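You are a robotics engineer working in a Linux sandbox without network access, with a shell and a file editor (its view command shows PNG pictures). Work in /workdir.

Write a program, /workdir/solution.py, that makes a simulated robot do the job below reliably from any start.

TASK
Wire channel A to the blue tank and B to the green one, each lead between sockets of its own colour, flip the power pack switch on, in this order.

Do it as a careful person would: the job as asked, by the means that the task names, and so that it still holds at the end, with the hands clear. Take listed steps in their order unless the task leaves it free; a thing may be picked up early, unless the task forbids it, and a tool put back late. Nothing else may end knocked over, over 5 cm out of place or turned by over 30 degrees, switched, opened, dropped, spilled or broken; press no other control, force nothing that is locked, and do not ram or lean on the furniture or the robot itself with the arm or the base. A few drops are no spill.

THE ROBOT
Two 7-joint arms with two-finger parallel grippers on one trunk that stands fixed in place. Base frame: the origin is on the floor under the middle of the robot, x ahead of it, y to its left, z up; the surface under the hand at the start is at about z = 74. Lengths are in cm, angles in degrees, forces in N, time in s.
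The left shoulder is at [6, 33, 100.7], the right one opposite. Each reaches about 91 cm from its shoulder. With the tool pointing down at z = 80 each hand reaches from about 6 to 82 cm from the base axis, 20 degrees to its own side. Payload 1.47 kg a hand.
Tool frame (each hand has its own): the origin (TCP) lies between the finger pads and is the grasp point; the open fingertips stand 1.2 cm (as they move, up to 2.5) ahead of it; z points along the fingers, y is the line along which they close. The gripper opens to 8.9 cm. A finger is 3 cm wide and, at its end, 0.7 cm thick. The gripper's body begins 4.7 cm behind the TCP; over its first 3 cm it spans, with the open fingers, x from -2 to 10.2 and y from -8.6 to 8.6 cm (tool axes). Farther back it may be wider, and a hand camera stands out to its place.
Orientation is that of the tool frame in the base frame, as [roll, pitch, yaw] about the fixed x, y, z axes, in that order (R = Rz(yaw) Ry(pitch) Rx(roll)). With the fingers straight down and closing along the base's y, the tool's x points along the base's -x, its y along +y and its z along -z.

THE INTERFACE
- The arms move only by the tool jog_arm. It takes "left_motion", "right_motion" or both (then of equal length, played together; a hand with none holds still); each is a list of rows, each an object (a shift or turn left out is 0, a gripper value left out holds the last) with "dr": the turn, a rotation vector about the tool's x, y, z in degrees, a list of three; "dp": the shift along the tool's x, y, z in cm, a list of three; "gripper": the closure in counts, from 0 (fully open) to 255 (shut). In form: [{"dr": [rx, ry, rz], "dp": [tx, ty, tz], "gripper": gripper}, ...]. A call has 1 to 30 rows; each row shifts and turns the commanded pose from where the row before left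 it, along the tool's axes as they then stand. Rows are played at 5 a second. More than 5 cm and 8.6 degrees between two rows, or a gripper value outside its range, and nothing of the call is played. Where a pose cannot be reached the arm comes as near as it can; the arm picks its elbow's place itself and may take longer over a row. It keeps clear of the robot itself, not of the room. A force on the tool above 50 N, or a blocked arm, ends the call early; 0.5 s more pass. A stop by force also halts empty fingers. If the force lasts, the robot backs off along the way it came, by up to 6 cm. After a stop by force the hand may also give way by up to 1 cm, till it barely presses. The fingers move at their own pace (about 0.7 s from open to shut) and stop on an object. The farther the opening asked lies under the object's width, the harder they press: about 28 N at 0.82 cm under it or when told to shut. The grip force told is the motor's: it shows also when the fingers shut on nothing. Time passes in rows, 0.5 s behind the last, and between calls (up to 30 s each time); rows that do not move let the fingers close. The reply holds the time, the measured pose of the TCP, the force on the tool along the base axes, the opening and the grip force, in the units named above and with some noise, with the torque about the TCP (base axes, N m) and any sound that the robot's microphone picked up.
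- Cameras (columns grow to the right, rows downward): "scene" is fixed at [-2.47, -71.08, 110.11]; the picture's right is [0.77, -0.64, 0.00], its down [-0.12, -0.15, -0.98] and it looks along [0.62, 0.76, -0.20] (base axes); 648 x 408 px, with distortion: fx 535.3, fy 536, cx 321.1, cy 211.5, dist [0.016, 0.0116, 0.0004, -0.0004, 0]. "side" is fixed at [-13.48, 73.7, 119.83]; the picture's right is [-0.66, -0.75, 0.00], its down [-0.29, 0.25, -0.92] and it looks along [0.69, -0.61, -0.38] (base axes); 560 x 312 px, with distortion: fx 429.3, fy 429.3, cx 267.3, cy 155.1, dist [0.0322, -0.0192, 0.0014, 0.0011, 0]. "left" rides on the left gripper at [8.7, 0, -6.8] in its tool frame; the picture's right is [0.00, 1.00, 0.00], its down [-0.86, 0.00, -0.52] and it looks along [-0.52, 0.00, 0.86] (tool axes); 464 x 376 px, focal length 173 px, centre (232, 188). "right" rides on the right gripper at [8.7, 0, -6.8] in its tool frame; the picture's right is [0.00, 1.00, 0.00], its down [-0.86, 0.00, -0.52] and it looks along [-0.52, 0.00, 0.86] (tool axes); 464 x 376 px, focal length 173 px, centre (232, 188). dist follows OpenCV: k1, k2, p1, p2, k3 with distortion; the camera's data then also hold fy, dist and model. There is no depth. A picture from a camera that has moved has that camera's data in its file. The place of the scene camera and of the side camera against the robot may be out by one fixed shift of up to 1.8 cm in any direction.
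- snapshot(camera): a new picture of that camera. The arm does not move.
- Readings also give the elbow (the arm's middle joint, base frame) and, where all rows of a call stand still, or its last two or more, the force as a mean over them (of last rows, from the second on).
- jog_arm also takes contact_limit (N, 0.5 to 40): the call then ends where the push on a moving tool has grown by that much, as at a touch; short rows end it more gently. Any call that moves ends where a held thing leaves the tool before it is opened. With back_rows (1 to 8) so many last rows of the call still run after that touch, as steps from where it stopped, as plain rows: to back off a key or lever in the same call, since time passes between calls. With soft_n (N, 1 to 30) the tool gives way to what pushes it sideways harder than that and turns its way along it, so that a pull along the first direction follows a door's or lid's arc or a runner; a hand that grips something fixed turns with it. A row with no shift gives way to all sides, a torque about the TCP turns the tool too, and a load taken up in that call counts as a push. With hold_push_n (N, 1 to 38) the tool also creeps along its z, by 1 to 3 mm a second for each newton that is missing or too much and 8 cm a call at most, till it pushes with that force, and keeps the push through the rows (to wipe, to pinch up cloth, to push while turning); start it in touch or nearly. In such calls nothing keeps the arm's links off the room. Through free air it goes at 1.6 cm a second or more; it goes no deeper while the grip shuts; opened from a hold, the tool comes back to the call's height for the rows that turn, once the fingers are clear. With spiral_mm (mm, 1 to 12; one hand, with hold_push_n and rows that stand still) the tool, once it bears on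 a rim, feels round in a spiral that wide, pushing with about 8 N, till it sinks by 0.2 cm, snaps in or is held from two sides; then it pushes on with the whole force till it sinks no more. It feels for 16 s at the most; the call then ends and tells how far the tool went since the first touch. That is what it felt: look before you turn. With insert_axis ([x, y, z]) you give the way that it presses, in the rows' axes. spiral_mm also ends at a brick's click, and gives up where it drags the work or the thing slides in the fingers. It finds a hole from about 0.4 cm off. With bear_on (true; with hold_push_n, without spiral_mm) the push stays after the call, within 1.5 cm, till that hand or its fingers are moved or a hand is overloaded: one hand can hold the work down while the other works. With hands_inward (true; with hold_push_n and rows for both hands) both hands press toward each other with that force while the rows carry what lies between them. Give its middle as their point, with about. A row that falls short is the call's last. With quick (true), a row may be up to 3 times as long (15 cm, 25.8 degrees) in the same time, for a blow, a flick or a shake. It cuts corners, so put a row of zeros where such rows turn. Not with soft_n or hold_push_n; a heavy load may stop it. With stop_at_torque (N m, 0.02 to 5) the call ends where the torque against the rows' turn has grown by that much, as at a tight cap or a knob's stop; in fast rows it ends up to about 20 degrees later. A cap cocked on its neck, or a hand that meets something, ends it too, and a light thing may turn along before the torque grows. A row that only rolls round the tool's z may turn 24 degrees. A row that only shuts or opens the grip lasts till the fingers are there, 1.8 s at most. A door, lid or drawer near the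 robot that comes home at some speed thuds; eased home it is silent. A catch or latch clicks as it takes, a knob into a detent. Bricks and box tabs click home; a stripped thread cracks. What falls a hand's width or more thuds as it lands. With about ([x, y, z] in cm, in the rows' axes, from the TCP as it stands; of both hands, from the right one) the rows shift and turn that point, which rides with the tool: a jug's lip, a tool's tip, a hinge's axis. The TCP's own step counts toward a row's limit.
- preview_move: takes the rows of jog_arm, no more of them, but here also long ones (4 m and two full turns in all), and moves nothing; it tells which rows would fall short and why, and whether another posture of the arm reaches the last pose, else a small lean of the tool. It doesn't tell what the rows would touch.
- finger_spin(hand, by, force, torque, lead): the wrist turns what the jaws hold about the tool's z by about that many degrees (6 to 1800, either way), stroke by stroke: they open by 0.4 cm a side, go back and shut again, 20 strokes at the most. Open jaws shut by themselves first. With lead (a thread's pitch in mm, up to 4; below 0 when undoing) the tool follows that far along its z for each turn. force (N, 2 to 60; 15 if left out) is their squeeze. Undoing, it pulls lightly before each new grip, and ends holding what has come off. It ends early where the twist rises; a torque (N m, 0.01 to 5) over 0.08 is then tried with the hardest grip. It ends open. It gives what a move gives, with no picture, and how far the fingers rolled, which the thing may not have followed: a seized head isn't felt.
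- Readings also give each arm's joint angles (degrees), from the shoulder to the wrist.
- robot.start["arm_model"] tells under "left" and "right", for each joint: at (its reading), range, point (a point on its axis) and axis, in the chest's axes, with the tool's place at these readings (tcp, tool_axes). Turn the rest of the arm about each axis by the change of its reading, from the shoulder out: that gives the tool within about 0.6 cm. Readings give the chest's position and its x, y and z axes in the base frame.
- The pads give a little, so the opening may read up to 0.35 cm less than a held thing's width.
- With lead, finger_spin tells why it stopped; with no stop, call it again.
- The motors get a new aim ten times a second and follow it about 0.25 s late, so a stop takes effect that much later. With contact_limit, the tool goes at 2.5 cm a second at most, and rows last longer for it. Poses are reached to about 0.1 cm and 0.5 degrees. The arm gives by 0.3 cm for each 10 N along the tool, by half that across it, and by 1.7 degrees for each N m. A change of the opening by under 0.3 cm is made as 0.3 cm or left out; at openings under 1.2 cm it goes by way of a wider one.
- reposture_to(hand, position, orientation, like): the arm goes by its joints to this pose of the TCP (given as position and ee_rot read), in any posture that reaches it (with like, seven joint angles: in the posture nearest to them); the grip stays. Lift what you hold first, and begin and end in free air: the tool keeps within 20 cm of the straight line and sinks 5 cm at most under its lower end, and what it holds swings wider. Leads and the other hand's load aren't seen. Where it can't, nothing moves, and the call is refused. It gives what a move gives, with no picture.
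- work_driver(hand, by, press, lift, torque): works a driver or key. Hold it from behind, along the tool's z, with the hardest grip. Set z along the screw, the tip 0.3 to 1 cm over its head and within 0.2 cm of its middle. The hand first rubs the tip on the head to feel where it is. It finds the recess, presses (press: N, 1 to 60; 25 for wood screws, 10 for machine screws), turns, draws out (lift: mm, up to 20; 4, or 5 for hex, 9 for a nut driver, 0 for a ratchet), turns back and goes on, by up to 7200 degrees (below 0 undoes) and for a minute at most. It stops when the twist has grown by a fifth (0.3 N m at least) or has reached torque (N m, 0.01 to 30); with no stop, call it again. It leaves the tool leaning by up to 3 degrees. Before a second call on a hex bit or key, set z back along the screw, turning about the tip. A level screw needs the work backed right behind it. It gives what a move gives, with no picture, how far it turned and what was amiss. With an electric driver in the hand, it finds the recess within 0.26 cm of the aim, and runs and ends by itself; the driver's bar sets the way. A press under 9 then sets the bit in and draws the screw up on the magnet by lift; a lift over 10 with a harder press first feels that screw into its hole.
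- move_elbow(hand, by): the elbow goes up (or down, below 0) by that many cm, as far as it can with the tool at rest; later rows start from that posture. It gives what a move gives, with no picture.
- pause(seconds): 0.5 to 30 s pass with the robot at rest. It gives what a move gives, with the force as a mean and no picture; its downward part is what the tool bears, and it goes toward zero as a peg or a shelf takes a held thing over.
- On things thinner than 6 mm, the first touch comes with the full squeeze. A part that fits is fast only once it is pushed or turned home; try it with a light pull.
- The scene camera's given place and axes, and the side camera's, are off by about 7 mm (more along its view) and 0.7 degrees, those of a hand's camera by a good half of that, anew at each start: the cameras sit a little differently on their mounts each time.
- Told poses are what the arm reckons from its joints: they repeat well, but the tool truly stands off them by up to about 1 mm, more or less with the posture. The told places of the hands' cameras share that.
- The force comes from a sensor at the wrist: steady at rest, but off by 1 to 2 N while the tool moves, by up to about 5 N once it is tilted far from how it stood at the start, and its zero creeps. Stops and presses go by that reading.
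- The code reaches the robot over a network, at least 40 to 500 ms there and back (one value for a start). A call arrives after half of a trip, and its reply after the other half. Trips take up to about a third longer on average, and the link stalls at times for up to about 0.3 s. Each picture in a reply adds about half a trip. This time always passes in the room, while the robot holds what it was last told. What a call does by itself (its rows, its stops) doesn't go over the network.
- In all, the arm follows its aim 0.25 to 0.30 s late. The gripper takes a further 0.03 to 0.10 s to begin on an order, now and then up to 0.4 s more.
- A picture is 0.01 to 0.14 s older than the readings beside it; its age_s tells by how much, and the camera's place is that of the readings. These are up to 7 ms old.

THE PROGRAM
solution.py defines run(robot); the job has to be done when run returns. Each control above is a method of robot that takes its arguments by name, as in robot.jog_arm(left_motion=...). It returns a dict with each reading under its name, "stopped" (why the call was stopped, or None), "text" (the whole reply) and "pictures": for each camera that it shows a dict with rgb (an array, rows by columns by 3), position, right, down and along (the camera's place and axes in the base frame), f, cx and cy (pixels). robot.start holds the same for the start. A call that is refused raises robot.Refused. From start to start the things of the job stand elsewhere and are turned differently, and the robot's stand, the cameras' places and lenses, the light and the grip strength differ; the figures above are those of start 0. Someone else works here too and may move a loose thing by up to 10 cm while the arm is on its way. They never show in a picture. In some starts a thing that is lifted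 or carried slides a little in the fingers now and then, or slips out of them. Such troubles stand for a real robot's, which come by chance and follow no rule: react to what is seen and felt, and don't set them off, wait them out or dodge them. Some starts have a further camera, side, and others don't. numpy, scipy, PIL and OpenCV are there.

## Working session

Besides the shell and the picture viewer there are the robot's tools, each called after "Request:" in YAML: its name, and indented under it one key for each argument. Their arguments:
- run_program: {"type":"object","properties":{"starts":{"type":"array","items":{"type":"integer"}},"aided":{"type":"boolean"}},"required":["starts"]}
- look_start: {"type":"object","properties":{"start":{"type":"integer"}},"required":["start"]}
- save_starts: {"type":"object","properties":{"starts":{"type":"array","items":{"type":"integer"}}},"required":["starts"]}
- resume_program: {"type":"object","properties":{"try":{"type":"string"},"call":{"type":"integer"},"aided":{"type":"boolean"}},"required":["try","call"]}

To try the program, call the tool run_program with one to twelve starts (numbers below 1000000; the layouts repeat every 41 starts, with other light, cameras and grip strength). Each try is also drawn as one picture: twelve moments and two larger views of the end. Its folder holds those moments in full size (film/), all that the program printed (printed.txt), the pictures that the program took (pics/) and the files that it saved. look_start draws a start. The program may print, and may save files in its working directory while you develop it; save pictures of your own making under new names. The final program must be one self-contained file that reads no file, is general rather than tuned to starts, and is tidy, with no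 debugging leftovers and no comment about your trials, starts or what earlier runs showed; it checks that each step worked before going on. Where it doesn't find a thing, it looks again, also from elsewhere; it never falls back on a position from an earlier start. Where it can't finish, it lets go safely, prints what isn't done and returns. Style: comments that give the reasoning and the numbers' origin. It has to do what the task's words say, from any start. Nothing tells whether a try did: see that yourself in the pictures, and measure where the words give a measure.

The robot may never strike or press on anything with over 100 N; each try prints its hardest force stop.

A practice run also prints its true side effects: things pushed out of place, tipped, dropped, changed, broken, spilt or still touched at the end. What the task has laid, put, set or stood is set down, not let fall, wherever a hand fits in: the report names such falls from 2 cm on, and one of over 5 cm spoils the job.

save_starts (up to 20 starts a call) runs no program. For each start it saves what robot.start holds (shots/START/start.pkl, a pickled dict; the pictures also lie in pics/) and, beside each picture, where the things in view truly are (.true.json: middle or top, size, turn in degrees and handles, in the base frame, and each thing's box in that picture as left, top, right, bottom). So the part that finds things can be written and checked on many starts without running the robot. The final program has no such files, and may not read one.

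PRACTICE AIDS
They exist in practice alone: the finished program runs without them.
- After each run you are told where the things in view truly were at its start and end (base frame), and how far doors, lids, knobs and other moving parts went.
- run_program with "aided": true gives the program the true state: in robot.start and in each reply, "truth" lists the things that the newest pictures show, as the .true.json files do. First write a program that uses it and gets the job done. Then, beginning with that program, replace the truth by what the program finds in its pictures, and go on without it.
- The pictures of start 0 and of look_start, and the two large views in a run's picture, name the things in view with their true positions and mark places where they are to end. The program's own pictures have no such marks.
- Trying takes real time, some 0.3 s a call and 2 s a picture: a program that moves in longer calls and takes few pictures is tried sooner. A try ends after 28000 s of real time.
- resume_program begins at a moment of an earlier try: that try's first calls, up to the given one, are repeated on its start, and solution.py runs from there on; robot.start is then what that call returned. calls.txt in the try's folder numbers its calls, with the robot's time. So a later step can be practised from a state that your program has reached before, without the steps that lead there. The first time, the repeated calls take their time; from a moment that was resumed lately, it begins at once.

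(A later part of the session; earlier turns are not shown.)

View /workdir/view/a.png

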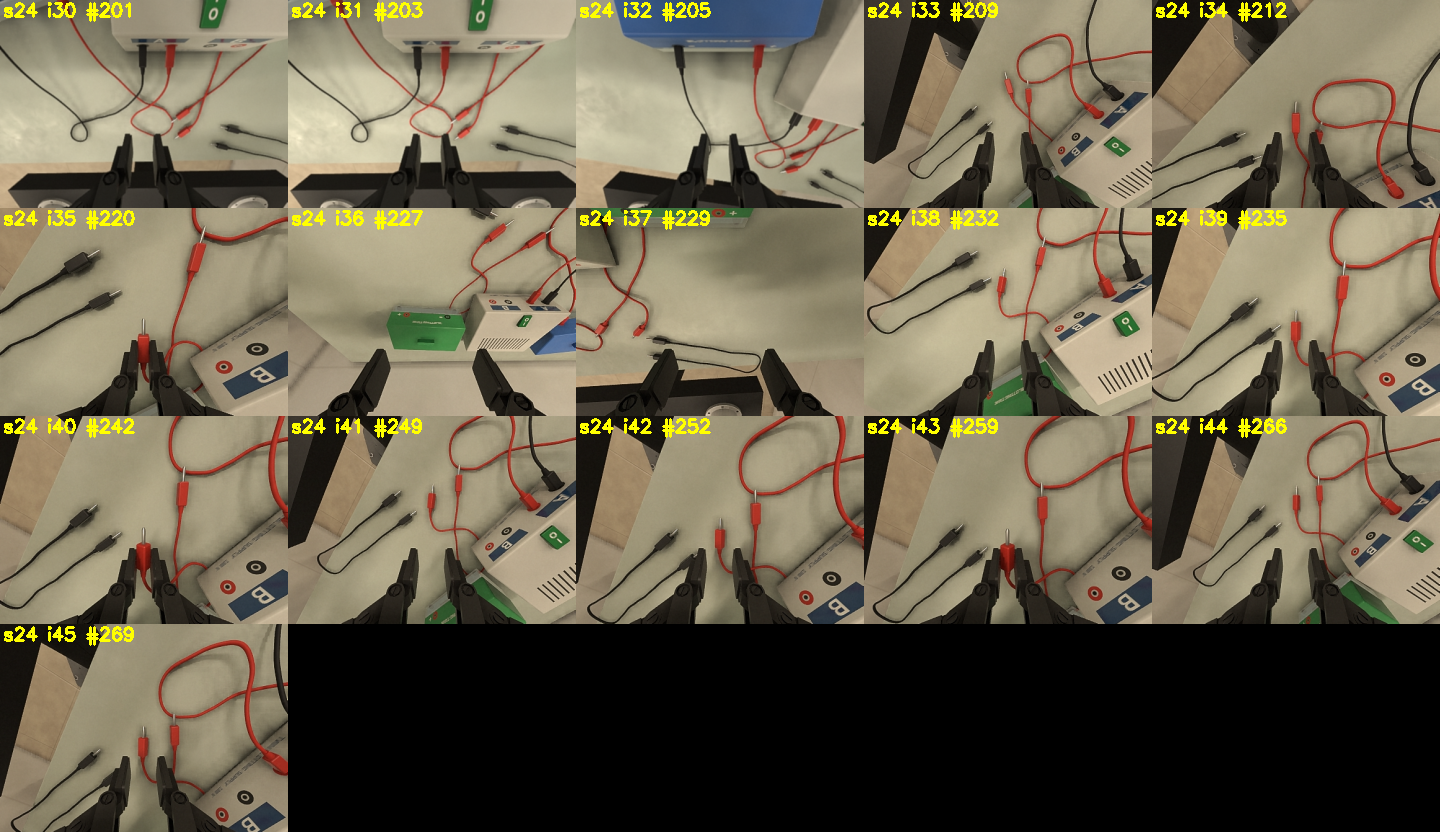

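```bash
cd /workdir && wc -l src/*.py && cat src/60_job.py
```

```text
   58 src/00_head.py
  238 src/10_geom.py
  303 src/20_view.py
  204 src/30_plugs.py
  102 src/40_hand.py
  181 src/50_bench.py
  117 src/55_insert.py
  316 src/60_job.py
 1519 total
# ---------------------------------------------------------------- the job

class Job:
    def __init__(self, robot):
        readings = dict(robot.start)
        self.hands = [Hand(robot, readings, name) for name in ("left", "right")]
        self.bench = Bench()
        self.leads = {}         # for each colour, the left and the right lead's two plugs

    # ------------------------------------------------------------ looking

    def survey(self):
        """Calibrate the cameras; find the cases, the bench's edge and the four leads."""
        bench, views = self.bench, []

        def look_from(x, y, z, yaw, tilt, middle=0.0):
            for hand in self.hands:
                hand.travel(make_pose([x, middle + y * hand.side, z], yaw * hand.side, tilt))
                views.append(hand.look())

        for hand in self.hands:
            views.append(hand.look())
            hand.camera.search_mount(views[-1].rgb)
            calibrate(hand.camera, views[-1:])
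        # With the camera toward the robot, a hand looks at the cases' fronts.
        for x, y, z in ((50, 20, 96), (58, 28, 98), (42, 16, 100), (44, 34, 104)):
            look_from(x, y, z, -180, -15)
            if bench.find_cases(views[-2:], [case for case in bench.cases if case.place is None]):
                break
        else:
            raise Trouble("the power pack and both tanks were not found")
        x, middle, _ = bench.pack.place
        look_from(x - 14, 24, 92, -120, TILT, middle)
        for hand in self.hands:
            calibrate(hand.camera, [v for v in views if v.camera is hand.camera], bench.cases)

        limit = min(case.corners()[:, 0].min() for case in bench.cases) - 5
        for back, y in ((20, 22), (10, 32), (24, 34), (12, 20)):
            bench.edge = bench.edge or find_edge(views[:2], limit) or find_edge(views[-2:], limit)
            if bench.edge:
                tops = [bench.top_view(view) for view in views[-6:]]
                plugs = {colour: count_plugs(tops, colour)[:4] for colour in ("black", "red")}
                bench.loose = plugs["black"] + plugs["red"]
                if len(bench.loose) == 8:
                    self.leads = {colour: pair_up(plugs[colour]) for colour in plugs}
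                    return
            look_from(x - back, y, 94, -90, 25, middle)
        raise Trouble("the four leads were not found")

    @staticmethod
    def face(hand, case, back, left):
        """Look at a case's front from above, with the fingers so far before it and to its left."""
        hand.travel(make_pose(case.to_base([-back, left, HIGH]), case.place[2]))
        return hand.look()

    def find_case_again(self, hand, case):
        """Look afresh for a case that is not where it was."""
        hand.rise()
        hand.grip(WIDE)
        for back, left in ((10, 0), (18, 8), (18, -8), (4, 0)):
            hand.travel(make_pose(case.to_base([-back, left, 96]), 180, -15))
            view = hand.look()
            if self.bench.find_cases([view], [case]):
                any(align(view, socket) for socket in case.sockets if not socket.plug)
                return
        raise Trouble(f"the {case.name} case was not found again")

    def find_plug(self, hand, plug):
        """Look at a plug from above where it was last seen, then from round about."""
        # With the fingers 5 cm back, the camera is nearly plumb over the plug.
        for forward, left, turn, up in ((-5, 0, 0, 0), (3, 0, 0, 4), (0, 0, 60, 8), (8, 0, 0, 14),
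                                        (-10, 10, -40, 14), (-10, -10, 40, 14), (-22, 0, 0, 14)):
            tips = plug.centre + np.array([forward, left, 0]) @ level_axes(plug.yaw)
            hand.travel(raised(make_pose(tips, plug.yaw + turn), HIGH + up))
            if plug in self.bench.observe(hand):
                return
            plug.missed += not self.bench.tops[0].shows(plug)      # a hidden place counts too
        raise Trouble(f"a {plug.colour} plug was not found again")

    def confirm(self, hand, plug, pose):
        """Look again from just over a grip, to a millimetre. Tells whether the plug is there."""
        first, above = replace(plug), shifted(pose, 5 * UP)
        if not (hand.travel(raised(above)) and hand.move(above)):
            return False
        seen = plug in self.bench.observe(hand)
        # From here a lid may hide the plug, or its top mirror a lamp: then a good first look stands.
        if first.score > max(seen * plug.score + 0.12, 0.75):
            plug.adopt(first)
            return True
        return seen and np.linalg.norm(plug.centre - first.centre) < 2

    # ------------------------------------------------------------ handling plugs

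    def take(self, hand, plug, square=False):
        """Take a plug off the bench. Returns the grip, or None if the hand is still empty.

        A plug that allows no grip, or no square one if that is asked for, is only dragged.
        """
        bench = self.bench
        hand.rise()
        hand.grip(3.0)
        self.find_plug(hand, plug)
        grip = bench.plan_grip(plug, 1)
        if grip is None or (square and not grip.square):
            self.drag_out(hand, plug)
            return None
        if not (self.confirm(hand, plug, grip.pose) and (grip := bench.plan_grip(plug, 2))):
            return None
        hand.grip(grip.opening)
        if hand.move(shifted(grip.pose, 2.5 * UP), contact_limit=8):
            hand.nudge(grip.pose[:3] - hand.pose()[:3], 0.4, contact_limit=5)
        if hand.pose()[2] < grip.pose[2] + 0.6:
            hand.grip(0)
        if not hand.holds():
            hand.grip(3.0)
            self.find_plug(hand, plug)
            if plug.distance(grip.pose[:3]) < 1.5:      # lying there, it would be missed again
                self.drag_out(hand, plug)
            return None
        tcp, axes = hand.frame()
        grip.pose, grip.axes = hand.pose(), level_axes(hand.pose()[3]) @ axes
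        grip.centre = (plug.centre - tcp) @ axes * [1, 0, 1]    # the jaws centre and align it
        grip.square &= abs(hand.read("opening") - BODY_WIDTH) < 0.1       # else a cable is caught too
        hand.nudge(0.3 * UP)        # off the bench, so that guarded moves start unloaded
        if grip.centre[0] > 1.2:    # held behind a cable that crosses it: draw it out from under
            hand.nudge(-4 * ahead(plug.yaw), contact_limit=TUG)
        return grip

    def drag_out(self, hand, plug):
        """Draw a plug that the jaws can't get round into the open, under the fingertips."""
        pose, way = self.bench.plan_drag(plug)
        hand.grip(0)
        if hand.travel(raised(pose)) and hand.move(shifted(pose, 0.8 * UP), contact_limit=8):
            hand.nudge(-1.3 * UP, 0.15, contact_limit=3)
            hand.nudge(-0.22 * UP)      # the arm gives 0.03 cm a newton: a press of 7 N
            hand.nudge(way, 0.08, contact_limit=12)     # over 0.5 cm a second, the plug judders
            hand.nudge(UP)

    def carry(self, hand, grip, goal):
        """Carry a plug, stopping if its lead catches. Tells whether it arrived in the hand."""
        route = self.bench.plan_route(grip, hand.pose(), goal)
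        if hand.holds() and hand.move(*route, contact_limit=TUG):
            return hand.holds()
        grip.tugs.append((grip.to_base([0, 0, 0], hand.pose()), hand.pull()))
        return False

    def set_down(self, hand, grip, joints=()):
        """Lay a held plug on a bare place, or where the hand is if it can't get there."""
        plug, yaw = grip.plug, hand.pose()[3]
        pose = np.r_[grip.pose[:3] + 0.1 * UP, yaw, grip.pose[4:]]
        spot = grip.to_base([0, 0, 0], hand.pose())
        # Carrying the plug drags its lead about, so the place is looked at again from above it.
        arrived = False
        for _ in range(5):
            near, spot = spot, self.bench.free_spot(grip, spot, yaw, joints)
            pose[:2] += (spot - grip.to_base([0, 0, 0], pose))[:2]
            if not hand.holds() or (arrived and np.linalg.norm(spot - near) < 1.5):
                break
            # Coming down forward, the plug lands ahead of its own cable.
            arrived = self.carry(hand, grip, raised(shifted(pose, -3 * ahead(yaw)), CARRY))
            self.bench.observe(hand, grip)
        if not arrived:
            pose = raised(hand.pose(), pose[2])
        if hand.holds():
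            hand.move(pose, contact_limit=TUG)
        plug.centre = np.r_[grip.to_base([0, 0, 0], hand.pose())[:2], PLUG_Z]
        plug.yaw, plug.missed = hand.pose()[3], 1       # its lead may still throw it aside
        hand.release(grip.opening)

    def aim(self, hand, grip, socket):
        """Carry a held plug to just before a socket, and see exactly where both are.

        Tells whether the plug is ready to go in; None if the case may have been moved.
        """
        offset, lean = self.bench.plan_approach(grip, socket)
        if not self.carry(hand, grip, grip.facing(socket, offset, lean)):
            return None if hand.holds() else False
        view = hand.look()
        if not (socket.sighted or align(view, socket)):
            return None
        if not hand.move(grip.facing(socket, [-CLOSE, 0, offset[2]], lean), contact_limit=TUG):
            return False
        slide = slide_in_hand(view, grip)
        if slide > 0.15:        # a cable on the bench may have looked like more of the plug
            slide = min(slide, slide_in_hand(hand.look(), grip))
        if abs(slide) > 0.35:
            return False
        grip.centre = grip.to_tool([slide, 0, 0])
        return hand.holds()

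    def plug_in(self, hand, grip, socket):
        """One try at getting a held plug home in a socket. It ends with an empty hand."""
        plug = grip.plug
        ready = grip.square and self.aim(hand, grip, socket)
        socket.sighted &= not grip.square       # a sighting serves for one try
        if ready and Insertion(hand, grip, socket).run():
            hand.release(2.2)
            socket.plug, plug.centre, plug.yaw = plug, socket.seated().centre, socket.case.place[2]
            self.bench.loose.remove(plug)
            self.check(hand, [socket])
            return
        # A fresh grip from the flat bench puts a crooked or shifted plug right.
        self.set_down(hand, grip)
        if ready is None:
            self.find_case_again(hand, socket.case)
            socket.sighted = align(self.face(hand, socket.case, 16, socket.left), socket)

    def check(self, hand, sockets):
        """Look at plugs in one case from above; one that is not home counts as loose again."""
        case = sockets[0].case
        middle = np.mean([socket.left for socket in sockets])
        for back, left in ((11, 0), (15, 3), (13, -3)):
            view = self.face(hand, case, back, middle + left)
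            sockets = [socket for socket in sockets if not is_seated(view, socket)]
            if not sockets:
                return
            self.find_case_again(hand, case)
        for socket in sockets:
            plug, socket.plug = socket.plug, None
            plug.centre, plug.yaw = case.to_base([-5, socket.left, PLUG_Z]), case.place[2]
            self.bench.loose.append(plug)

    def make_way(self, hand, joints):
        """Move the plugs that the first joint's lead would lie on to where none of them will."""
        for plug in self.bench.loose:
            for _ in range(3):
                # The fingers need 2.5 cm round a plug, and a lead's lie is known to 2 cm.
                if leeway(plug, [plug.centre], joints[:1])[0] < 4.5:
                    grip = self.take(hand, plug)
                    if grip:
                        self.set_down(hand, grip, joints)

    def fill(self, hand, plug, socket):
        """Get a plug home. One that lies badly is lifted aside, or every third time dragged."""
        awkward = 0
        for _ in range(15):
            grip = self.take(hand, plug, square=awkward % 3 == 2)
            awkward = 0 if grip and grip.square else awkward + 1
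            if grip:
                self.plug_in(hand, grip, socket)
            if socket.plug:
                return
        raise Trouble(f"the {socket.colour} plug would not go home at {socket.name}")

    # ------------------------------------------------------------ the steps

    def wire(self, channel, tank):
        """Join a channel to a tank with the two leads on the tank's side, by the hand there."""
        side = int(tank.place[1] < self.bench.pack.place[1])
        hand = self.hands[side]
        self.hands[1 - side].park()
        outlets = [socket for socket in self.bench.pack.sockets if socket.name == channel]
        joints = []
        for colour, leads in self.leads.items():
            # Taken to the tank, the end nearer the robot leaves the other one where it lies;
            # the far end would lever it toward the bench's edge.
            ends = sorted(leads[side], key=lambda plug: plug.centre[0])
            joints += zip(ends, [s for s in tank.sockets + outlets if s.colour == colour])
        for _ in range(3):
            while rest := self.bench.plan_order([joint for joint in joints if not joint[1].plug]):
                self.make_way(hand, rest)
                self.fill(hand, *rest[0])
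            self.check(hand, outlets)
            self.check(hand, tank.sockets)
            if all(socket.plug for _, socket in joints):
                return
        raise Trouble("a plug keeps coming out")

    def switch_on(self):
        """Press the rocker's rear end, marked I, down with the heel of the shut fingertips."""
        pack, tilt = self.bench.pack, 25
        hand = min(self.hands, key=lambda hand: abs(hand.pose()[1] - pack.place[1]))
        heel = FINGER_HALF * np.array([np.cos(np.radians(tilt)), 0, np.sin(np.radians(tilt))])
        for _ in range(3):
            hand.grip(0)
            pose = make_pose(pack.to_base(heel + [ROCKER_BACK + 1.2, 0, ROCKER_Z + 1]),
                             pack.place[2], tilt)
            if hand.travel(raised(pose, HIGH + 1)) and hand.move(pose, contact_limit=5):
                zero, clicked = hand.read("contact_force"), False
                for _ in range(15):
                    going = hand.nudge(-0.2 * UP)
                    clicked = "click" in hand.readings["heard"]
                    if clicked or not going or (hand.read("contact_force") - zero)[2] > 38:
                        break
                # That end stands 0.35 cm over the rocker's middle when off, under it when on.
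                down = hand.pose()[2] - heel[2] < ROCKER_Z + 0.15
                hand.move(raised(pose, HIGH + 1))
                if clicked and down:
                    return
            self.find_case_again(hand, pack)
        raise Trouble("the rocker did not click over")

    def let_go(self):
        """Lay down whatever a hand still holds, and take both hands away."""
        for hand in self.hands:
            with suppress(hand.robot.Refused):
                if hand.holds():
                    hand.move(raised(hand.pose(), PLUG_Z), contact_limit=TUG)
                hand.grip(3.0)
                hand.park()


def run(robot):
    job = Job(robot)
    blue, green = job.bench.tanks
    steps = [("finding the things", job.survey),
             ("wiring channel A to the blue tank", lambda: job.wire("A", blue)),
             ("wiring channel B to the green tank", lambda: job.wire("B", green)),
             ("switching the power pack on", job.switch_on)]
    try:
        while steps:
            steps[0][1]()
            print("Done:", steps.pop(0)[0])
    except (Trouble, robot.Refused) as trouble:
        print(f"Stopped: {trouble}. Not done:", ", ".join(name for name, _ in steps))
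    job.let_go()
```

```bash
cd /workdir && cat src/00_head.py src/50_bench.py
```

```text
"""Wire a twin power pack to two blotting tanks, then switch it on.

Each hand works on its own side. It takes a plug from above, with its camera over
the pin, looks at pin and socket in one picture and pushes the plug home by feel.
Everything is found with the hand cameras, which are calibrated first.

Lengths are in cm, angles in degrees, forces in N. The sizes of the things were
measured in calibrated pictures; those of the gripper are from its data and outline.
"""
from contextlib import suppress
from dataclasses import dataclass, field, replace
from functools import cache
from itertools import permutations, product

import cv2
import numpy as np
from scipy.ndimage import map_coordinates
from scipy.optimize import least_squares, linear_sum_assignment, minimize
from scipy.signal import find_peaks
from scipy.spatial.distance import cdist
from scipy.spatial.transform import Rotation

UP = np.array([0.0, 0.0, 1.0])
TABLE = 74.0                    # height of the bench, from the robot's data

# A socket is a flat coloured ring round a hole, at one height on pack and tanks.
SOCKET_Z = TABLE + 4.8
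RING_OUTER, RING_INNER, HOLE = 0.95, 0.47, 0.25     # radii
PACK_SOCKETS = [("A", "black", 7.1), ("A", "red", 2.9), ("B", "black", -2.9), ("B", "red", -7.1)]
TANK_SOCKETS = [("black", 6.0), ("red", -6.0)]      # to the left of the front's middle
LID_BOTTOM = TABLE + 3.7        # a tank is coloured from here up
ROCKER_Z = TABLE + 9.7          # middle of the rocker's face
ROCKER_BACK = 2.3               # its pivot, behind the pack's front

# A plug is a square bar with a pin in front and a tapered boot behind.
BODY_LENGTH, BODY_WIDTH, PIN_LENGTH, BOOT_LENGTH = 3.0, 1.2, 1.7, 1.0
PLUG_Z = TABLE + BODY_WIDTH / 2
PIN_TIP = np.array([BODY_LENGTH / 2 + PIN_LENGTH, 0, 0])       # from the body's centre
# A lead runs straight for this far behind a plug's centre, then this far to its middle.
STRAIGHT, HALF_LEAD = 5.5, 22.0
STIFF = 3.5                     # this much cable behind a seated plug stops a finger

TIP = 2.5           # nearly shut fingertips stand this far ahead of the TCP
FINGER_HALF = 1.5   # half a finger's width
WIDE = 8.9          # the full opening
TILT = 10.0         # lifts the camera over the cases, and costs little pad on the plug
HIGH = TABLE + 13.5     # fingertips at this height clear the tanks' handles by 3 cm
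CARRY = SOCKET_Z + 0.5  # just over the cables that leave the sockets, so a slip falls little
STAND_OFF = 7.3     # with a held pin this far from a case, the camera sees the socket
CLOSE = 0.8         # a pin this far from a case is sure not to touch it yet
GIVE = np.array([0.04, 0.02, 0.02])     # cm that a held pin yields to 1 N: along it, sideways, up
TUG = 5.0           # a pull on a lead that does not yet drag a tank


class Trouble(Exception):
    """A step did not work; the message says which."""


# ---------------------------------------------------------------- what is known of the bench

class Bench:
    """The places of the things, kept up to date by looking, and the plans that follow from them."""

    def __init__(self):
        self.pack = Case("pack", (18.0, 21.0, 9.2))
        self.pack.sockets = [Socket(self.pack, *socket) for socket in PACK_SOCKETS]
        self.tanks = [Case(name, (12.2, 21.4, 9.4)) for name in ("blue", "green")]
        for tank in self.tanks:
            tank.sockets = [Socket(tank, tank.name, *socket) for socket in TANK_SOCKETS]
        self.cases = [self.pack] + self.tanks
        self.edge = None        # x of the bench's near edge
        self.loose = []         # the plugs that are in no socket
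        self.tops = []          # the latest views of the bench, newest first
        self.drags = []         # the poses from which a drag was tried, so that none is repeated

    def find_cases(self, views, cases):
        """Place these cases anew. Tells whether all of them were found."""
        places = [(find_pack if case is self.pack else find_tank)(case, views) for case in cases]
        for case, place in zip(cases, places):
            if place is not None:
                case.place = place
        return all(place is not None for place in places)

    def top_view(self, view, held=()):
        solids = [*held, *(case.corners(margin=0.3) for case in self.cases)]
        solids += [socket.seated().to_base(1.4 * PLUG_PARTS[0])
                   for case in self.cases for socket in case.sockets if socket.plug]
        eye = view.eye()
        top = TopView(view, np.r_[eye[:2], PLUG_Z], min(1.6 * (eye[2] - TABLE), 45), solids,
                      self.edge + 0.3)
        self.tops = [top] + self.tops[:11]
        return top

    def observe(self, hand, grip=None):
        """Look from where the hand is, past any plug in it. Returns the loose plugs seen."""
        held = [grip.to_base(1.4 * part, hand.pose()) for part in PLUG_PARTS if grip]
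        lying = [plug for plug in self.loose if not (grip and plug is grip.plug)]
        return follow(lying, self.top_view(hand.look(), held))

    def clutter(self, points, fresh=1):
        """1 where a cable lay at the last sight or in one of so many fresh views, or if unseen."""
        taken = np.ones(points.shape[:-1])
        for top in reversed(self.tops):
            taken = np.where(top.at(top.shown, points), top.at(top.cables, points), taken)
        return np.max([taken, *(top.at(top.cables, points) for top in self.tops[:fresh])], axis=0)

    def room(self, points, cable=0.0):
        """Distance from the nearest case."""
        return np.min([case.distance(points, cable) for case in self.cases], axis=0)

    def clearance(self, pose, opening, plug):
        """How near a hand comes to anything but this plug, on its way down to a pose."""
        tcp, axes = tool_frame(pose)
        points = tcp + hand_points(opening) @ axes.T
        return min([self.room(np.r_[points, points + 3 * UP], STIFF).min()]
                   + [other.distance(points).min() for other in self.loose if other is not plug])

    def plan_order(self, joints):
        """Joints in the order that lays leads over the fewest loose plugs, the tank's first.

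        The plugs lie before the pack, where mostly a lead from the pack comes near them.
        Other things being equal, a plug near a case goes before a lead can fence it in.
        """
        def cost(order):
            return sum(np.clip(5.5 - leeway(plug, [plug.centre], order)[0], 0, 1)
                       - turn * self.room(plug.centre) / 100 for turn, (plug, _) in enumerate(order))

        return min((sorted(order, key=lambda joint: joint[1].case is self.pack)
                    for order in permutations(joints)), key=cost)

    def plan_grip(self, plug, fresh):
        """The best grip on a plug that touches nothing else, or None."""
        options = []
        for opening, along in product((3.0, 2.0), (-0.25, 1.0, 2.0, 3.2, -1.8, -3.2)):
            # Where the fingers come down and shut, less the plug's own shadow.
            sides = np.arange(1.3, opening / 2 + 1.0, 0.12)
            swept = box(along + np.arange(-1.7, 1.8, 0.12), np.r_[sides, -sides], (0,))
            cables = self.clutter(plug.to_base(swept), fresh).mean()
            gap = 0.42 if cables > 0.02 else 0.12       # over the bench, and over a cable
            for tilt, lean in product((TILT, 0, 20, 30), (0, 10, -10, 16, -16)):
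                slope, roll = np.sin(np.radians([tilt, abs(lean)]))
                height = gap + FINGER_HALF * slope + (opening / 2 + 0.75) * roll
                # How far the higher finger reaches down the plug's side, where it does most.
                bite = BODY_WIDTH - height - 0.6 * roll + min(along + 1.1, 1.1) * slope
                pose = make_pose(plug.to_base([along, 0, height - BODY_WIDTH / 2]), plug.yaw, tilt, lean)
                square = (along, tilt, lean, gap) == (-0.25, TILT, 0, 0.12)
                cost = 4 * cables + abs(along) / 10 + tilt / 200 - opening / 50 - bite - square
                if bite > 0.2:
                    options.append((cost, Grip(plug, pose, opening, square)))
        options.sort(key=lambda option: option[0])
        return next((grip for _, grip in options
                     if self.clearance(grip.pose, grip.opening, plug) > 0.45), None)

    def plan_drag(self, plug):
        """A pose with the flat of the shut fingertips on a plug, and a way into the open."""
        def clear(pose):
            return min(self.clearance(pose, 0.0, plug), 0.8)

        options = []
        # The tips hold a plug only a little better than the bench does: at 10 degrees they slip.
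        for along, offset, yaw, tilt in product((0, -1, 1), (0, -0.7, 0.7, -1.4, 1.4),
                                                range(0, 360, 20), (0, -4, 4)):
            tips = plug.to_base([along, 0, BODY_WIDTH / 2]) + offset * ahead(yaw)
            pose = make_pose(tips, yaw, tilt)
            tried = sum(np.linalg.norm(tips - old[:3]) < 0.8 for old in self.drags)
            awkward = (abs(along) + abs(offset) + abs(tilt) / 2) / 12
            options.append((tried / 2 + awkward - clear(pose), pose))
        pose = min(options, key=lambda option: option[0])[1]
        self.drags.append(pose)

        def gain(way):
            spot = plug.centre + way
            gaps = [other.distance(spot) for other in self.loose if other is not plug]
            swept = plane(plug.centre, ahead(plug.yaw), way,
                          np.arange(-1.5, 3.2, 0.1), np.arange(0.1, 1.5, 0.02))
            return (np.minimum([*gaps, spot[0] - self.edge], 6).sum()
                    + min(self.room(spot + 4 * UP, STIFF), 9) - 40 * self.clutter(swept).mean()
                    + 4 * min(clear(shifted(pose, way / parts)) for parts in (1, 2, 4)))

        return pose, max((5 * ahead(yaw) for yaw in range(0, 360, 20)), key=gain)

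    def free_spot(self, grip, near, yaw, joints):
        """A bare place for a plug near a point, with room for the hand, clear of coming leads."""
        plug, line = grip.plug, np.arange(-20, 21)
        spots = box(near[0] + line, near[1] + line, (PLUG_Z,))
        spots = spots[spots[:, 0] > min(self.edge + 5, near[0] + 15)]
        patch = box(np.arange(-4, 4.6, 0.25), np.arange(-3.25, 3.3, 0.25), (0,)) @ level_axes(yaw)
        room = self.room(spots + 4 * UP, STIFF / 2)
        lacks = [3.5 - other.distance(spots + along * ahead(yaw))
                 for other in self.loose if other is not plug for along in (-10, -6, -2.5, 2.5)]
        lacks += [6.5 - leeway(plug, spots, joints), 10 * (6 - room), (11 - room) / 2,
                  np.linalg.norm(spots - plug.partner.centre, axis=1) - 1.8 * HALF_LEAD]
        # A lead that pulled is caught, as round a case's foot, some 15 cm off in that direction.
        lacks += [4 * (np.linalg.norm((spots - place - 15 * pull)[:, :2], axis=1) - 11)
                  for place, pull in grip.tugs]
        # In cm of detour: a cable across the patch counts 15, each cm that is lacking 10.
        cost = (300 * self.clutter(spots[:, None] + patch).mean(1)
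                + 10 * np.maximum(lacks, 0).sum(0) + np.linalg.norm((spots - near)[:, :2], axis=1))
        return spots[cost.argmin()]

    def gaps(self, poses, grip):
        """How near a hand and the plug in it come to the cases, all along a way."""
        boot = [-BODY_LENGTH / 2 - BOOT_LENGTH, 0, 0]
        points = np.r_[hand_points(1.6), grip.to_tool([*PLUG_PARTS[0], boot])]
        return np.array([self.room(tcp + points @ axes.T).min()
                         for tcp, axes in map(tool_frame, sweep(poses, 1.5, 12))])

    def risk(self, poses, grip):
        """A cost for a way that grows steeply as the gaps shrink under 1.5 cm."""
        return np.sum(np.maximum(1.5 - self.gaps(poses, grip), 0) ** 3)

    def plan_route(self, grip, start, goal):
        """Poses that carry a plug to a goal low over the bench, bending away from the cases."""
        start, end = raised(start, max(start[2], CARRY)), raised(goal, max(goal[2], CARRY))

        def route(back):
            bends = [shifted(pose, [-back, 0, 0]) for pose in (start, end) if back]
            return [start, *bends, end]

        back = min((0, 2, 4, 7, 10, 14), key=lambda back: back / 50 + self.risk(route(back), grip))
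        return route(back) + [goal]

    def plan_approach(self, grip, socket):
        """The offset from which to look at a socket and go toward it, and the hand's lean.

        Where another case or its plugs are in the way, the hand comes in higher or from
        the side, and rolls about the pin, which is round. A socket that needs no look is
        approached from nearer by, which spares a caught lead 4 cm.
        """
        def cost(option):
            offset, lean = option
            way = [grip.facing(socket, stage, lean)
                   for stage in (offset, [-CLOSE, 0, offset[2]], [-CLOSE, 0, 0])]
            return self.risk(way, grip) + abs(offset[1]) / 30 + offset[2] / 8 + abs(lean) / 60

        offsets = box((4 * socket.sighted - STAND_OFF,), (0, 2.5, -2.5, 5, -5, 7.5, -7.5), (0.5, 2.2))
        return min(product(offsets, (0, 15, -15, 30, -30)), key=cost)
```

```bash
cd /workdir && cat src/30_plugs.py src/40_hand.py src/55_insert.py
```

```text
# ---------------------------------------------------------------- finding the plugs

class TopView:
    """A picture redrawn as seen from straight above, true to scale at one height.

    shown masks the cells that the camera sees, and cables marks thin lines. paint holds two
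    layers for each colour of lead, from 0 to 1: where it shows, and where it may also be.
    """
    CELL = 0.125
    BARS = [np.uint8(bar) for bar in (np.ones((1, 11)), np.ones((11, 1)), np.eye(9), np.eye(9)[::-1])]

    def __init__(self, view, middle, reach, solids, edge=0.0):
        self.eye = view.eye()
        line = np.arange(-reach, reach, self.CELL)
        self.points = plane(middle, ahead(0), ahead(90), line, line)
        # Seen flatter than 30 degrees, a plug's height smears its outline too much.
        sight = self.points - self.eye
        steep = -sight[..., 2] > 0.5 * np.linalg.norm(sight, axis=-1)
        clear = view.unwarp(self.points, view.clear()) > 0.99
        self.shown = (steep & clear & (self.points[..., 0] > edge)).astype(np.uint8)
        for solid in solids:
            cv2.fillConvexPoly(self.shown, cv2.convexHull(self.cells(self.shadow(solid))), 0)
        rgb = cv2.GaussianBlur(view.unwarp(self.points), (0, 0), 0.7)
        # The bench's own colour near each cell: the opening removes the pins' glints.
        bench = cv2.morphologyEx(rgb * self.shown[..., None], cv2.MORPH_OPEN, disc(0.8 / self.CELL))
        bench = cv2.dilate(bench, np.ones((round(3 / self.CELL),) * 2)) + 1
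        red = np.clip(tint(rgb, "red") / 0.2 - 0.3, 0, 1)
        # Shadows keep over half of the bench's brightness, black plastic about a quarter.
        black = np.clip((0.7 - rgb.max(2) / bench.max(2)) / 0.35, 0, 1) * np.clip(1 - 1.5 * red, 0, 1)
        self.paint = {}
        for colour, own, other in (("red", red, black), ("black", black, red)):
            # Under a cable of the other colour, a plug may go on as it is on both sides of it.
            bridged = np.max([cv2.morphologyEx(own, cv2.MORPH_CLOSE, bar) for bar in self.BARS], 0)
            bridged = np.where(cv2.dilate(other, disc(3)) > 0.3, bridged, own)
            self.paint[colour] = np.dstack([own, bridged]) * self.shown[..., None]
        # Cables of both colours lack green; unlike shadows they are thin, so a closing fills them.
        filled = cv2.morphologyEx(rgb[..., 1], cv2.MORPH_CLOSE, disc(1.1 / self.CELL))
        self.cables = (rgb[..., 1] < 0.68 * filled) * self.shown
        self.light = np.log(rgb[..., 1] + 20)

    def shadow(self, points):
        """Where points in space appear in this plane."""
        sight = points - self.eye
        depth = self.points[0, 0, 2] - self.eye[2]
        return (self.eye + sight * depth / np.minimum(sight[..., 2:], -0.3))[..., :2]

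    def cells(self, points):
        """Column and row of points in this plane."""
        return ((points[..., :2] - self.points[0, 0, :2]) / self.CELL).round().astype(np.int32)

    def at(self, layer, points):
        """A layer's values at points in this plane; 0 outside it."""
        cells = self.cells(points)
        return sample(layer, cells, order=0) * within(layer, cells)

    def shows(self, plug):
        """Whether the camera sees nearly all of the place of this plug."""
        outline = box(np.linspace(-2.5, 2.5, 9), (-0.8, 0, 0.8), (0,))
        return self.at(self.shown, plug.to_base(outline)).mean() > 0.85

    def outlines(self, place, points):
        """Distances of points in this plane from a plug at (x, y, yaw): its plastic, its pin."""
        centre, axes = [place[0], place[1], self.points[0, 0, 2]], level_axes(place[2])
        body, tail, pin = (hull_distance(self.shadow(centre + part @ axes), points[:, :2])
                           for part in PLUG_PARTS)
        return np.minimum(body, tail), pin

    def window(self, near, layer):
        """The points round a plug's place, whether they are shown, and a layer's values there."""
        inside = np.linalg.norm(self.points[..., :2] - near[:2], axis=-1) < 4.2
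        return self.points[inside], self.shown[inside], layer[inside]

    def matcher(self, colour, near):
        """A function that tells how well a plug at (x, y, yaw) matches what is seen near here."""
        points, shown, paint = self.window(near, self.paint[colour])

        def match(place):
            away, pin = self.outlines(place, points)
            around = np.clip((0.8 - np.minimum(away, pin)) / 0.2, 0, 1)
            model = np.clip(0.5 - away / 0.25, 0, 1)
            seen = (1 - model) * paint[:, 0] + model * paint[:, 1]
            agreement = correlation(seen[:, None], model[:, None], (around * shown)[:, None])
            # A shadow can have a plug's shape, but not its depth of colour.
            return agreement * min(1.0, 1.5 * (seen @ model) / (model.sum() + 1))

        return match

    def settle(self, plug):
        """Slide a plug along itself to its sharpest outline: gloss and shade mislead the paint."""
        points, shown, light = self.window(plug.centre, self.light)

        def contrast(centre):
            away = self.outlines([*centre[:2], plug.yaw], points)[0]
            return np.cov(away, light, aweights=np.exp(-(away / 0.31) ** 2) * shown)[0, 1]

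        plug.centre = max(plug.to_base(box(np.arange(-0.8, 0.81, 0.05), (0,), (0,))), key=contrast)
        return plug

    def plugs(self, colour):
        """The plugs of a colour that lie in this plane, best first."""
        thick = cv2.morphologyEx(self.paint[colour], cv2.MORPH_OPEN, disc(0.85 / self.CELL))
        thick = cv2.GaussianBlur(thick, (0, 0), 0.7 / self.CELL)
        peaks = (thick == cv2.dilate(thick, disc(1.6 / self.CELL))) & (thick > 0.15) & (thick < 0.97)
        seeds = self.points[peaks.nonzero()[:2]][np.argsort(-thick[peaks])]
        repeated = np.triu(cdist(seeds, seeds) < 0.4, 1).any(0)
        found = []
        for seed in seeds[~repeated][:20]:
            match = self.matcher(colour, seed)
            yaw = max(range(0, 360, 20), key=lambda yaw: match([*seed[:2], yaw]))
            place, cost = min((refine(lambda place: -match(place), np.r_[seed[:2], yaw + flip],
                                      [0.3, 0.3, 8]) for flip in (0, 180)), key=lambda fit: fit[1])
            found.append(Plug(colour, np.r_[place[:2], seed[2]], wrap(place[2]), -cost))
        plugs = []
        for plug in sorted(found, key=lambda plug: -plug.score):
            if plug.score > 0.55 and all(other.distance(plug.centre) > 0.3 for other in plugs):
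                plugs.append(plug)
        return [self.settle(plug) for plug in plugs if self.shows(plug)]


def find_edge(views, limit):
    """The x of the bench's near edge: the last line before limit with a step in colour all along."""
    xs = np.arange(12, limit, 0.5)
    grid = plane(TABLE * UP, ahead(0), ahead(90), xs, np.arange(-40.0, 41))
    tone = np.concatenate([np.log(view.unwarp(grid) + 10) for view in views])
    tone = np.dstack([tone.mean(2) / 8, tone[..., 0] - tone[..., 1]])    # hue counts most
    steps = np.percentile(np.linalg.norm(tone[:, 2:] - tone[:, :-2], axis=2), 35, axis=0)
    lines = find_peaks(steps, height=0.035, distance=5)[0]      # grain gives about 0.01
    return xs[lines[-1] + 1] if len(lines) else None


def count_plugs(tops, colour):
    """The plugs of a colour that these views agree on, best supported first."""
    sightings = [top.plugs(colour) for top in tops]

    def support(plug):
        return sum(max((other.score - 0.4 for other in seen if other.distance(plug.centre) < 0.5),
                       default=-0.2 * top.shows(plug)) for top, seen in zip(tops, sightings))

    plugs = []
    for plug in sorted(sum(sightings, []), key=lambda plug: -plug.score):
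        if support(plug) > 0.3 and all(other.distance(plug.centre) > 0.5 for other in plugs):
            plugs.append(plug)
    return sorted(plugs, key=support, reverse=True)


def unlikeness(first, second):
    """How far two plugs are from lying alike; 5 cm count as much as 60 degrees."""
    return (np.sum((first.centre - second.centre) ** 2) / 25
            + (wrap(first.yaw - second.yaw) / 60) ** 2)


def pair_up(plugs):
    """Four plugs of a colour as two leads, the left one first.

    A lead lies doubled, so its plugs are side by side and its loop is behind them.
    """
    a, b, c, d = plugs
    leads = min(([[a, b], [c, d]], [[a, c], [b, d]], [[a, d], [b, c]]),
                key=lambda leads: sum(unlikeness(*lead) for lead in leads))
    for first, second in leads:
        first.partner, second.partner = second, first
    return sorted(leads, key=lambda lead: -lie(*lead)[:, 1].mean())


def follow(plugs, top):
    """Update known plugs from a new view, each by the sighting most like it. Returns those seen."""
    updated = []
    for colour in {plug.colour for plug in plugs}:
        known, seen = [plug for plug in plugs if plug.colour == colour], top.plugs(colour)
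        for plug in known:
            plug.missed += top.shows(plug)
        # A plug may also stay unseen, but the longer it is missed the farther it may have gone.
        costs = [[unlikeness(plug, other) + 10 * max(0.85 - other.score, 0) for other in seen]
                 + [1 + 9 * plug.missed] * len(known) for plug in known]
        for plug, choice in zip(known, linear_sum_assignment(costs)[1]):
            if choice < len(seen):
                plug.adopt(seen[choice])
                updated.append(plug)
    return updated


def is_seated(view, socket):
    """Whether a view from above shows a plug standing straight out of this socket."""
    yaw, margin = socket.case.place[2], 8       # the case's place may be 8 mm out
    across, out = np.arange(-2, 2.05, 0.1), np.arange(0, 5.3, 0.1)
    top = plane(socket.mouth() + BODY_WIDTH / 2 * UP, ahead(yaw - 90), -ahead(yaw), across, out)
    beside = np.abs(across) > np.where(out < BODY_LENGTH, BODY_WIDTH / 2, 0.25)[:, None]
    model = cv2.GaussianBlur(beside.astype(np.float32), (0, 0), 1)[margin:-margin, margin:-margin]
    return cv2.matchTemplate(view.unwarp(top)[..., 1], model, cv2.TM_CCOEFF_NORMED).max() > 0.6


def slide_in_hand(view, grip):
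    """How far a held plug's front seems to be ahead of where it was gripped; inf if unseen."""
    along = np.arange(-1.0, 1.5, 0.02)
    # The camera sees the front face's lower edge against the bench, beside the pin.
    edge = plane(np.array([BODY_LENGTH, 0, -BODY_WIDTH]) / 2, ahead(0), ahead(90),
                 along, np.array([-0.42, -0.34, 0.34, 0.42]))
    green = view.unwarp(view.tcp + grip.to_tool(edge) @ view.axes.T)[..., 1].mean(0)
    dark, light = np.percentile(green, [10, 90])
    if light < 1.6 * dark or green[0] > (dark + light) / 2:
        return np.inf
    return along[np.argmax(green > (dark + light) / 2)]


# ---------------------------------------------------------------- the hands

class Hand:
    """One arm with its gripper and camera. Both hands share the newest readings."""

    def __init__(self, robot, readings, name):
        self.robot, self.readings, self.name = robot, readings, name
        self.side = 1 if name == "left" else -1
        self.camera = Camera(robot.start["pictures"][name])

    def read(self, key):
        return np.array(self.readings[f"{self.name}_{key}"], float)

    def frame(self):
        axes = Rotation.from_euler("xyz", self.read("ee_rot"), degrees=True).as_matrix()
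        return self.read("position"), axes

    def within_wrist(self, yaw):
        """The heading as the wrist can reach it: its dead spot is behind, on the outside."""
        return wrap(yaw, -25 * self.side)

    def pose(self):
        tcp, axes = self.frame()
        yaw, lean, tilt = Rotation.from_matrix(axes * [1, -1, -1]).as_euler("ZXY", degrees=True)
        return make_pose(tcp + TIP * axes[:, 2], self.within_wrist(yaw), -tilt, lean)

    def rows(self, poses):
        poses = [np.r_[pose[:3], self.within_wrist(pose[3]), pose[4:]] for pose in poses]
        # With the TCP's own swing, 4 cm and 6.8 degrees keep a row within its limits.
        frames = [tool_frame(pose) for pose in sweep([self.pose()] + poses, 4, 6.8)]
        return [{"dp": ((end - start) @ axes).tolist(),
                 "dr": Rotation.from_matrix(axes.T @ turned).as_rotvec(degrees=True).tolist()}
                for (start, axes), (end, turned) in zip(frames, frames[1:])]

    def note(self, reply):
        self.readings.update(reply, heard=reply.get("heard") or "")

    def play(self, rows, **options):
        """Play rows, 30 to a call. Tells whether they ran to their end."""
        for first in range(0, len(rows), 30):
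            motion = {f"{self.name}_motion": rows[first:first + 30]}
            self.note(self.robot.jog_arm(**motion, **options))
            if self.readings["stopped"]:
                return False
        return True

    def is_at(self, pose):
        miss = self.pose() - pose
        return np.linalg.norm(miss[:3]) < 0.8 and np.abs(wrap(miss[3:])).max() < 4

    def move(self, *poses, **options):
        """Go through poses. Tells whether the hand arrived."""
        return self.play(self.rows(poses), **options) and self.is_at(poses[-1])

    def pull(self):
        """The level direction of the force on the hand; shorter than 1 where it is faint."""
        force = self.read("contact_force") * [1, 1, 0]
        return force / (np.linalg.norm(force) + 0.5)

    def rise(self):
        """Go up, giving way to the pull of any cable that hangs on the fingers."""
        for limit in (TUG, TUG, 2 * TUG, 3 * TUG):
            if self.pose()[2] > HIGH - 1 or self.move(raised(self.pose()), contact_limit=limit):
                return
            self.nudge(4 * self.pull(), contact_limit=TUG)

    def travel(self, pose):
        """Go, above everything on the bench, to a high pose. Tells whether the hand arrived."""
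        self.rise()
        if not self.move(pose):
            tcp, axes = tool_frame(pose)
            angles = Rotation.from_matrix(axes).as_euler("xyz", degrees=True)
            with suppress(self.robot.Refused):      # another posture of the arm may reach it
                self.note(self.robot.reposture_to(hand=self.name, position=tcp.tolist(),
                                                  orientation=angles.tolist()))
        return self.is_at(pose)

    def park(self):
        """Go where the hand is out of the other's way and out of its pictures."""
        self.travel(make_pose([36, 42 * self.side, 100], -90 * self.side))

    def nudge(self, shift, step=1.0, **options):
        """Shift the commanded pose along the base axes: finer than move, and right under load."""
        count = int(np.linalg.norm(shift) / step) + 1
        return self.play([{"dp": (shift @ self.frame()[1] / count).tolist()}] * count, **options)

    def holds(self):
        return self.read("opening") > 0.25 and self.read("grip_force") > 5

    def grip(self, opening):
        self.play([{"gripper": round(255 * (1 - opening / WIDE))}])

    def release(self, opening):
        """Open the jaws and draw them off a plug the way they point."""
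        self.grip(opening)
        self.nudge(-1.5 * self.frame()[1][:, 2], 2.0)

    def look(self):
        rgb = self.robot.snapshot(camera=self.name)["pictures"][self.name]["rgb"]
        return View(self.camera, rgb, *self.frame(), float(self.read("opening")))


# ---------------------------------------------------------------- pushing a plug home

class Insertion:
    """A held plug on its way into a socket, by feel.

    pin is its tip from the socket's mouth, load the force on it and twist the torque
    about it (N cm). Their axes: inward, to the left across the jaws, and up between them.
    """
    BIND = 20.0     # more twist than friction gives: the pin bears on both sides of the hole

    def __init__(self, hand, grip, socket):
        self.hand, self.grip, self.socket = hand, grip, socket
        self.home = False
        self.zero = self.frame = self.pin = self.load = self.twist = None

    def sense(self, tare=False):
        tcp, axes = self.hand.frame()
        wrench = np.array([self.hand.read("contact_force"), 100 * self.hand.read("moment")])
        if tare:
            self.zero = wrench
        force, torque = wrench - self.zero
        arm = axes @ self.grip.to_tool(PIN_TIP)
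        self.frame = Rotation.from_euler("ZX", self.hand.pose()[3:5], degrees=True).as_matrix()
        self.pin, self.load, self.twist = np.array(
            [tcp + arm - self.socket.mouth(), force, torque - np.cross(arm, force)]) @ self.frame

    def step(self, inward, turn=(0, 0), bear=0.0):
        """Go inward and turn about the pin (nose down, nose left), giving way sideways.

        The pin keeps bearing down with half the push, and bear N more: that holds a light
        tank on its feet, which would slide at about 13 N.
        """
        axes, count = self.hand.frame()[1], int(abs(inward) / 3) + 1
        shift = np.r_[inward, GIVE[1:] * (self.load[1:] + [0, self.load[0] / 2 - bear])]
        row = {"dp": (self.frame @ shift @ axes / count).tolist(),
               "dr": (self.frame[:, 1:] @ turn @ axes / count).tolist()}
        self.hand.play([row] * count, about=self.grip.to_tool(PIN_TIP - [0.45, 0, 0]).tolist())
        self.sense()
        self.home |= self.pin[0] > 1 and "snap" in self.hand.readings["heard"]

    def find_hole(self):
        """Try the place that was seen, then places round it. Tells whether the pin is in."""
        hand, lean = self.hand, self.hand.pose()[4]
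        # The jaws fix the plug sideways, so a miss most likely means that it has tipped in them.
        for left, dip in ((0, 0), (0, 4.5), (0, -4.5), (0, 9), (0, -9), (0.2, 0), (-0.2, 0), (0, 12)):
            before = self.grip.facing(self.socket, [-CLOSE, left, 0], lean)
            before[5] -= dip
            if not (hand.move(before, contact_limit=TUG) and hand.holds()):
                break
            if not hand.nudge(before[:3] + 0.45 * ahead(before[3]) - hand.pose()[:3],
                              contact_limit=TUG):
                break
            self.sense(tare=True)
            if self.enter():
                return True
            self.draw_out()
        return False

    def enter(self):
        """Go half way in by small steps. Tells whether the pin is in the hole."""
        height = self.pin[2]
        # The hole is free for 0.3 cm; from there on its springs rub with 4 to 8 N.
        for _ in range(13):
            depth, push = self.pin[0], -self.load[0]
            if depth > 0.8 or (depth > 0.6 and push > 10) or (depth < 0.28 and push > 6.5):
                break
            if push < 10:
                self.step(0.22)
            else:       # wedged in the mouth: a plug that made the hand give way down points up
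                self.step(0, (np.sign(height - self.pin[2]), 0))
        return self.pin[0] > 0.6

    def centre(self, way):
        """Turn the pin one way till it binds, then back to the middle of its play.

        The play is about 2 degrees each way, and a pin at its end jams under the push.
        Beyond it the pads twist by a degree for each 25 N cm.
        """
        for _ in range(10):
            self.step(0, way)
            against = -self.twist[1:] @ way
            if against > self.BIND:
                break
        self.step(0, -np.multiply(way, min(1.7 + against / 25, 4) if against > self.BIND else 8))

    def push(self):
        """Push the pin on from half way, harder each time, till the plug snaps in."""
        for force, bear in ((22, 0), (26, 2), (30, 4)):
            if bear:
                self.centre((0, 1))     # a tank that slid has also turned
            self.centre((1, 0))
            if self.hand.pose()[5] < -4:    # the plug has tipped so far that a finger would hit
                return
            # In one go the plug has no time to creep in the jaws.
            rest = max(PIN_LENGTH - self.pin[0], 0.5)
            self.step(rest + GIVE[0] * (force + self.load[0]), bear=bear)
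            self.step(0.9 * GIVE[0] * self.load[0])
            if self.home:
                return

    def draw_out(self):
        """Come back to before the socket. Tells whether the pin came free."""
        self.step(GIVE[0] * self.load[0] - CLOSE - self.pin[0])
        return self.load[0] < 4

    def run(self):
        """Tells whether the plug is home. If not, it is in the hand and out of the socket."""
        if not self.find_hole():
            return False
        for _ in range(3):
            self.push()
            if self.home or self.draw_out():
                return self.home
            self.step(GIVE[0] * self.load[0])
        raise Trouble(f"a plug sticks half way in at {self.socket.name}")
```

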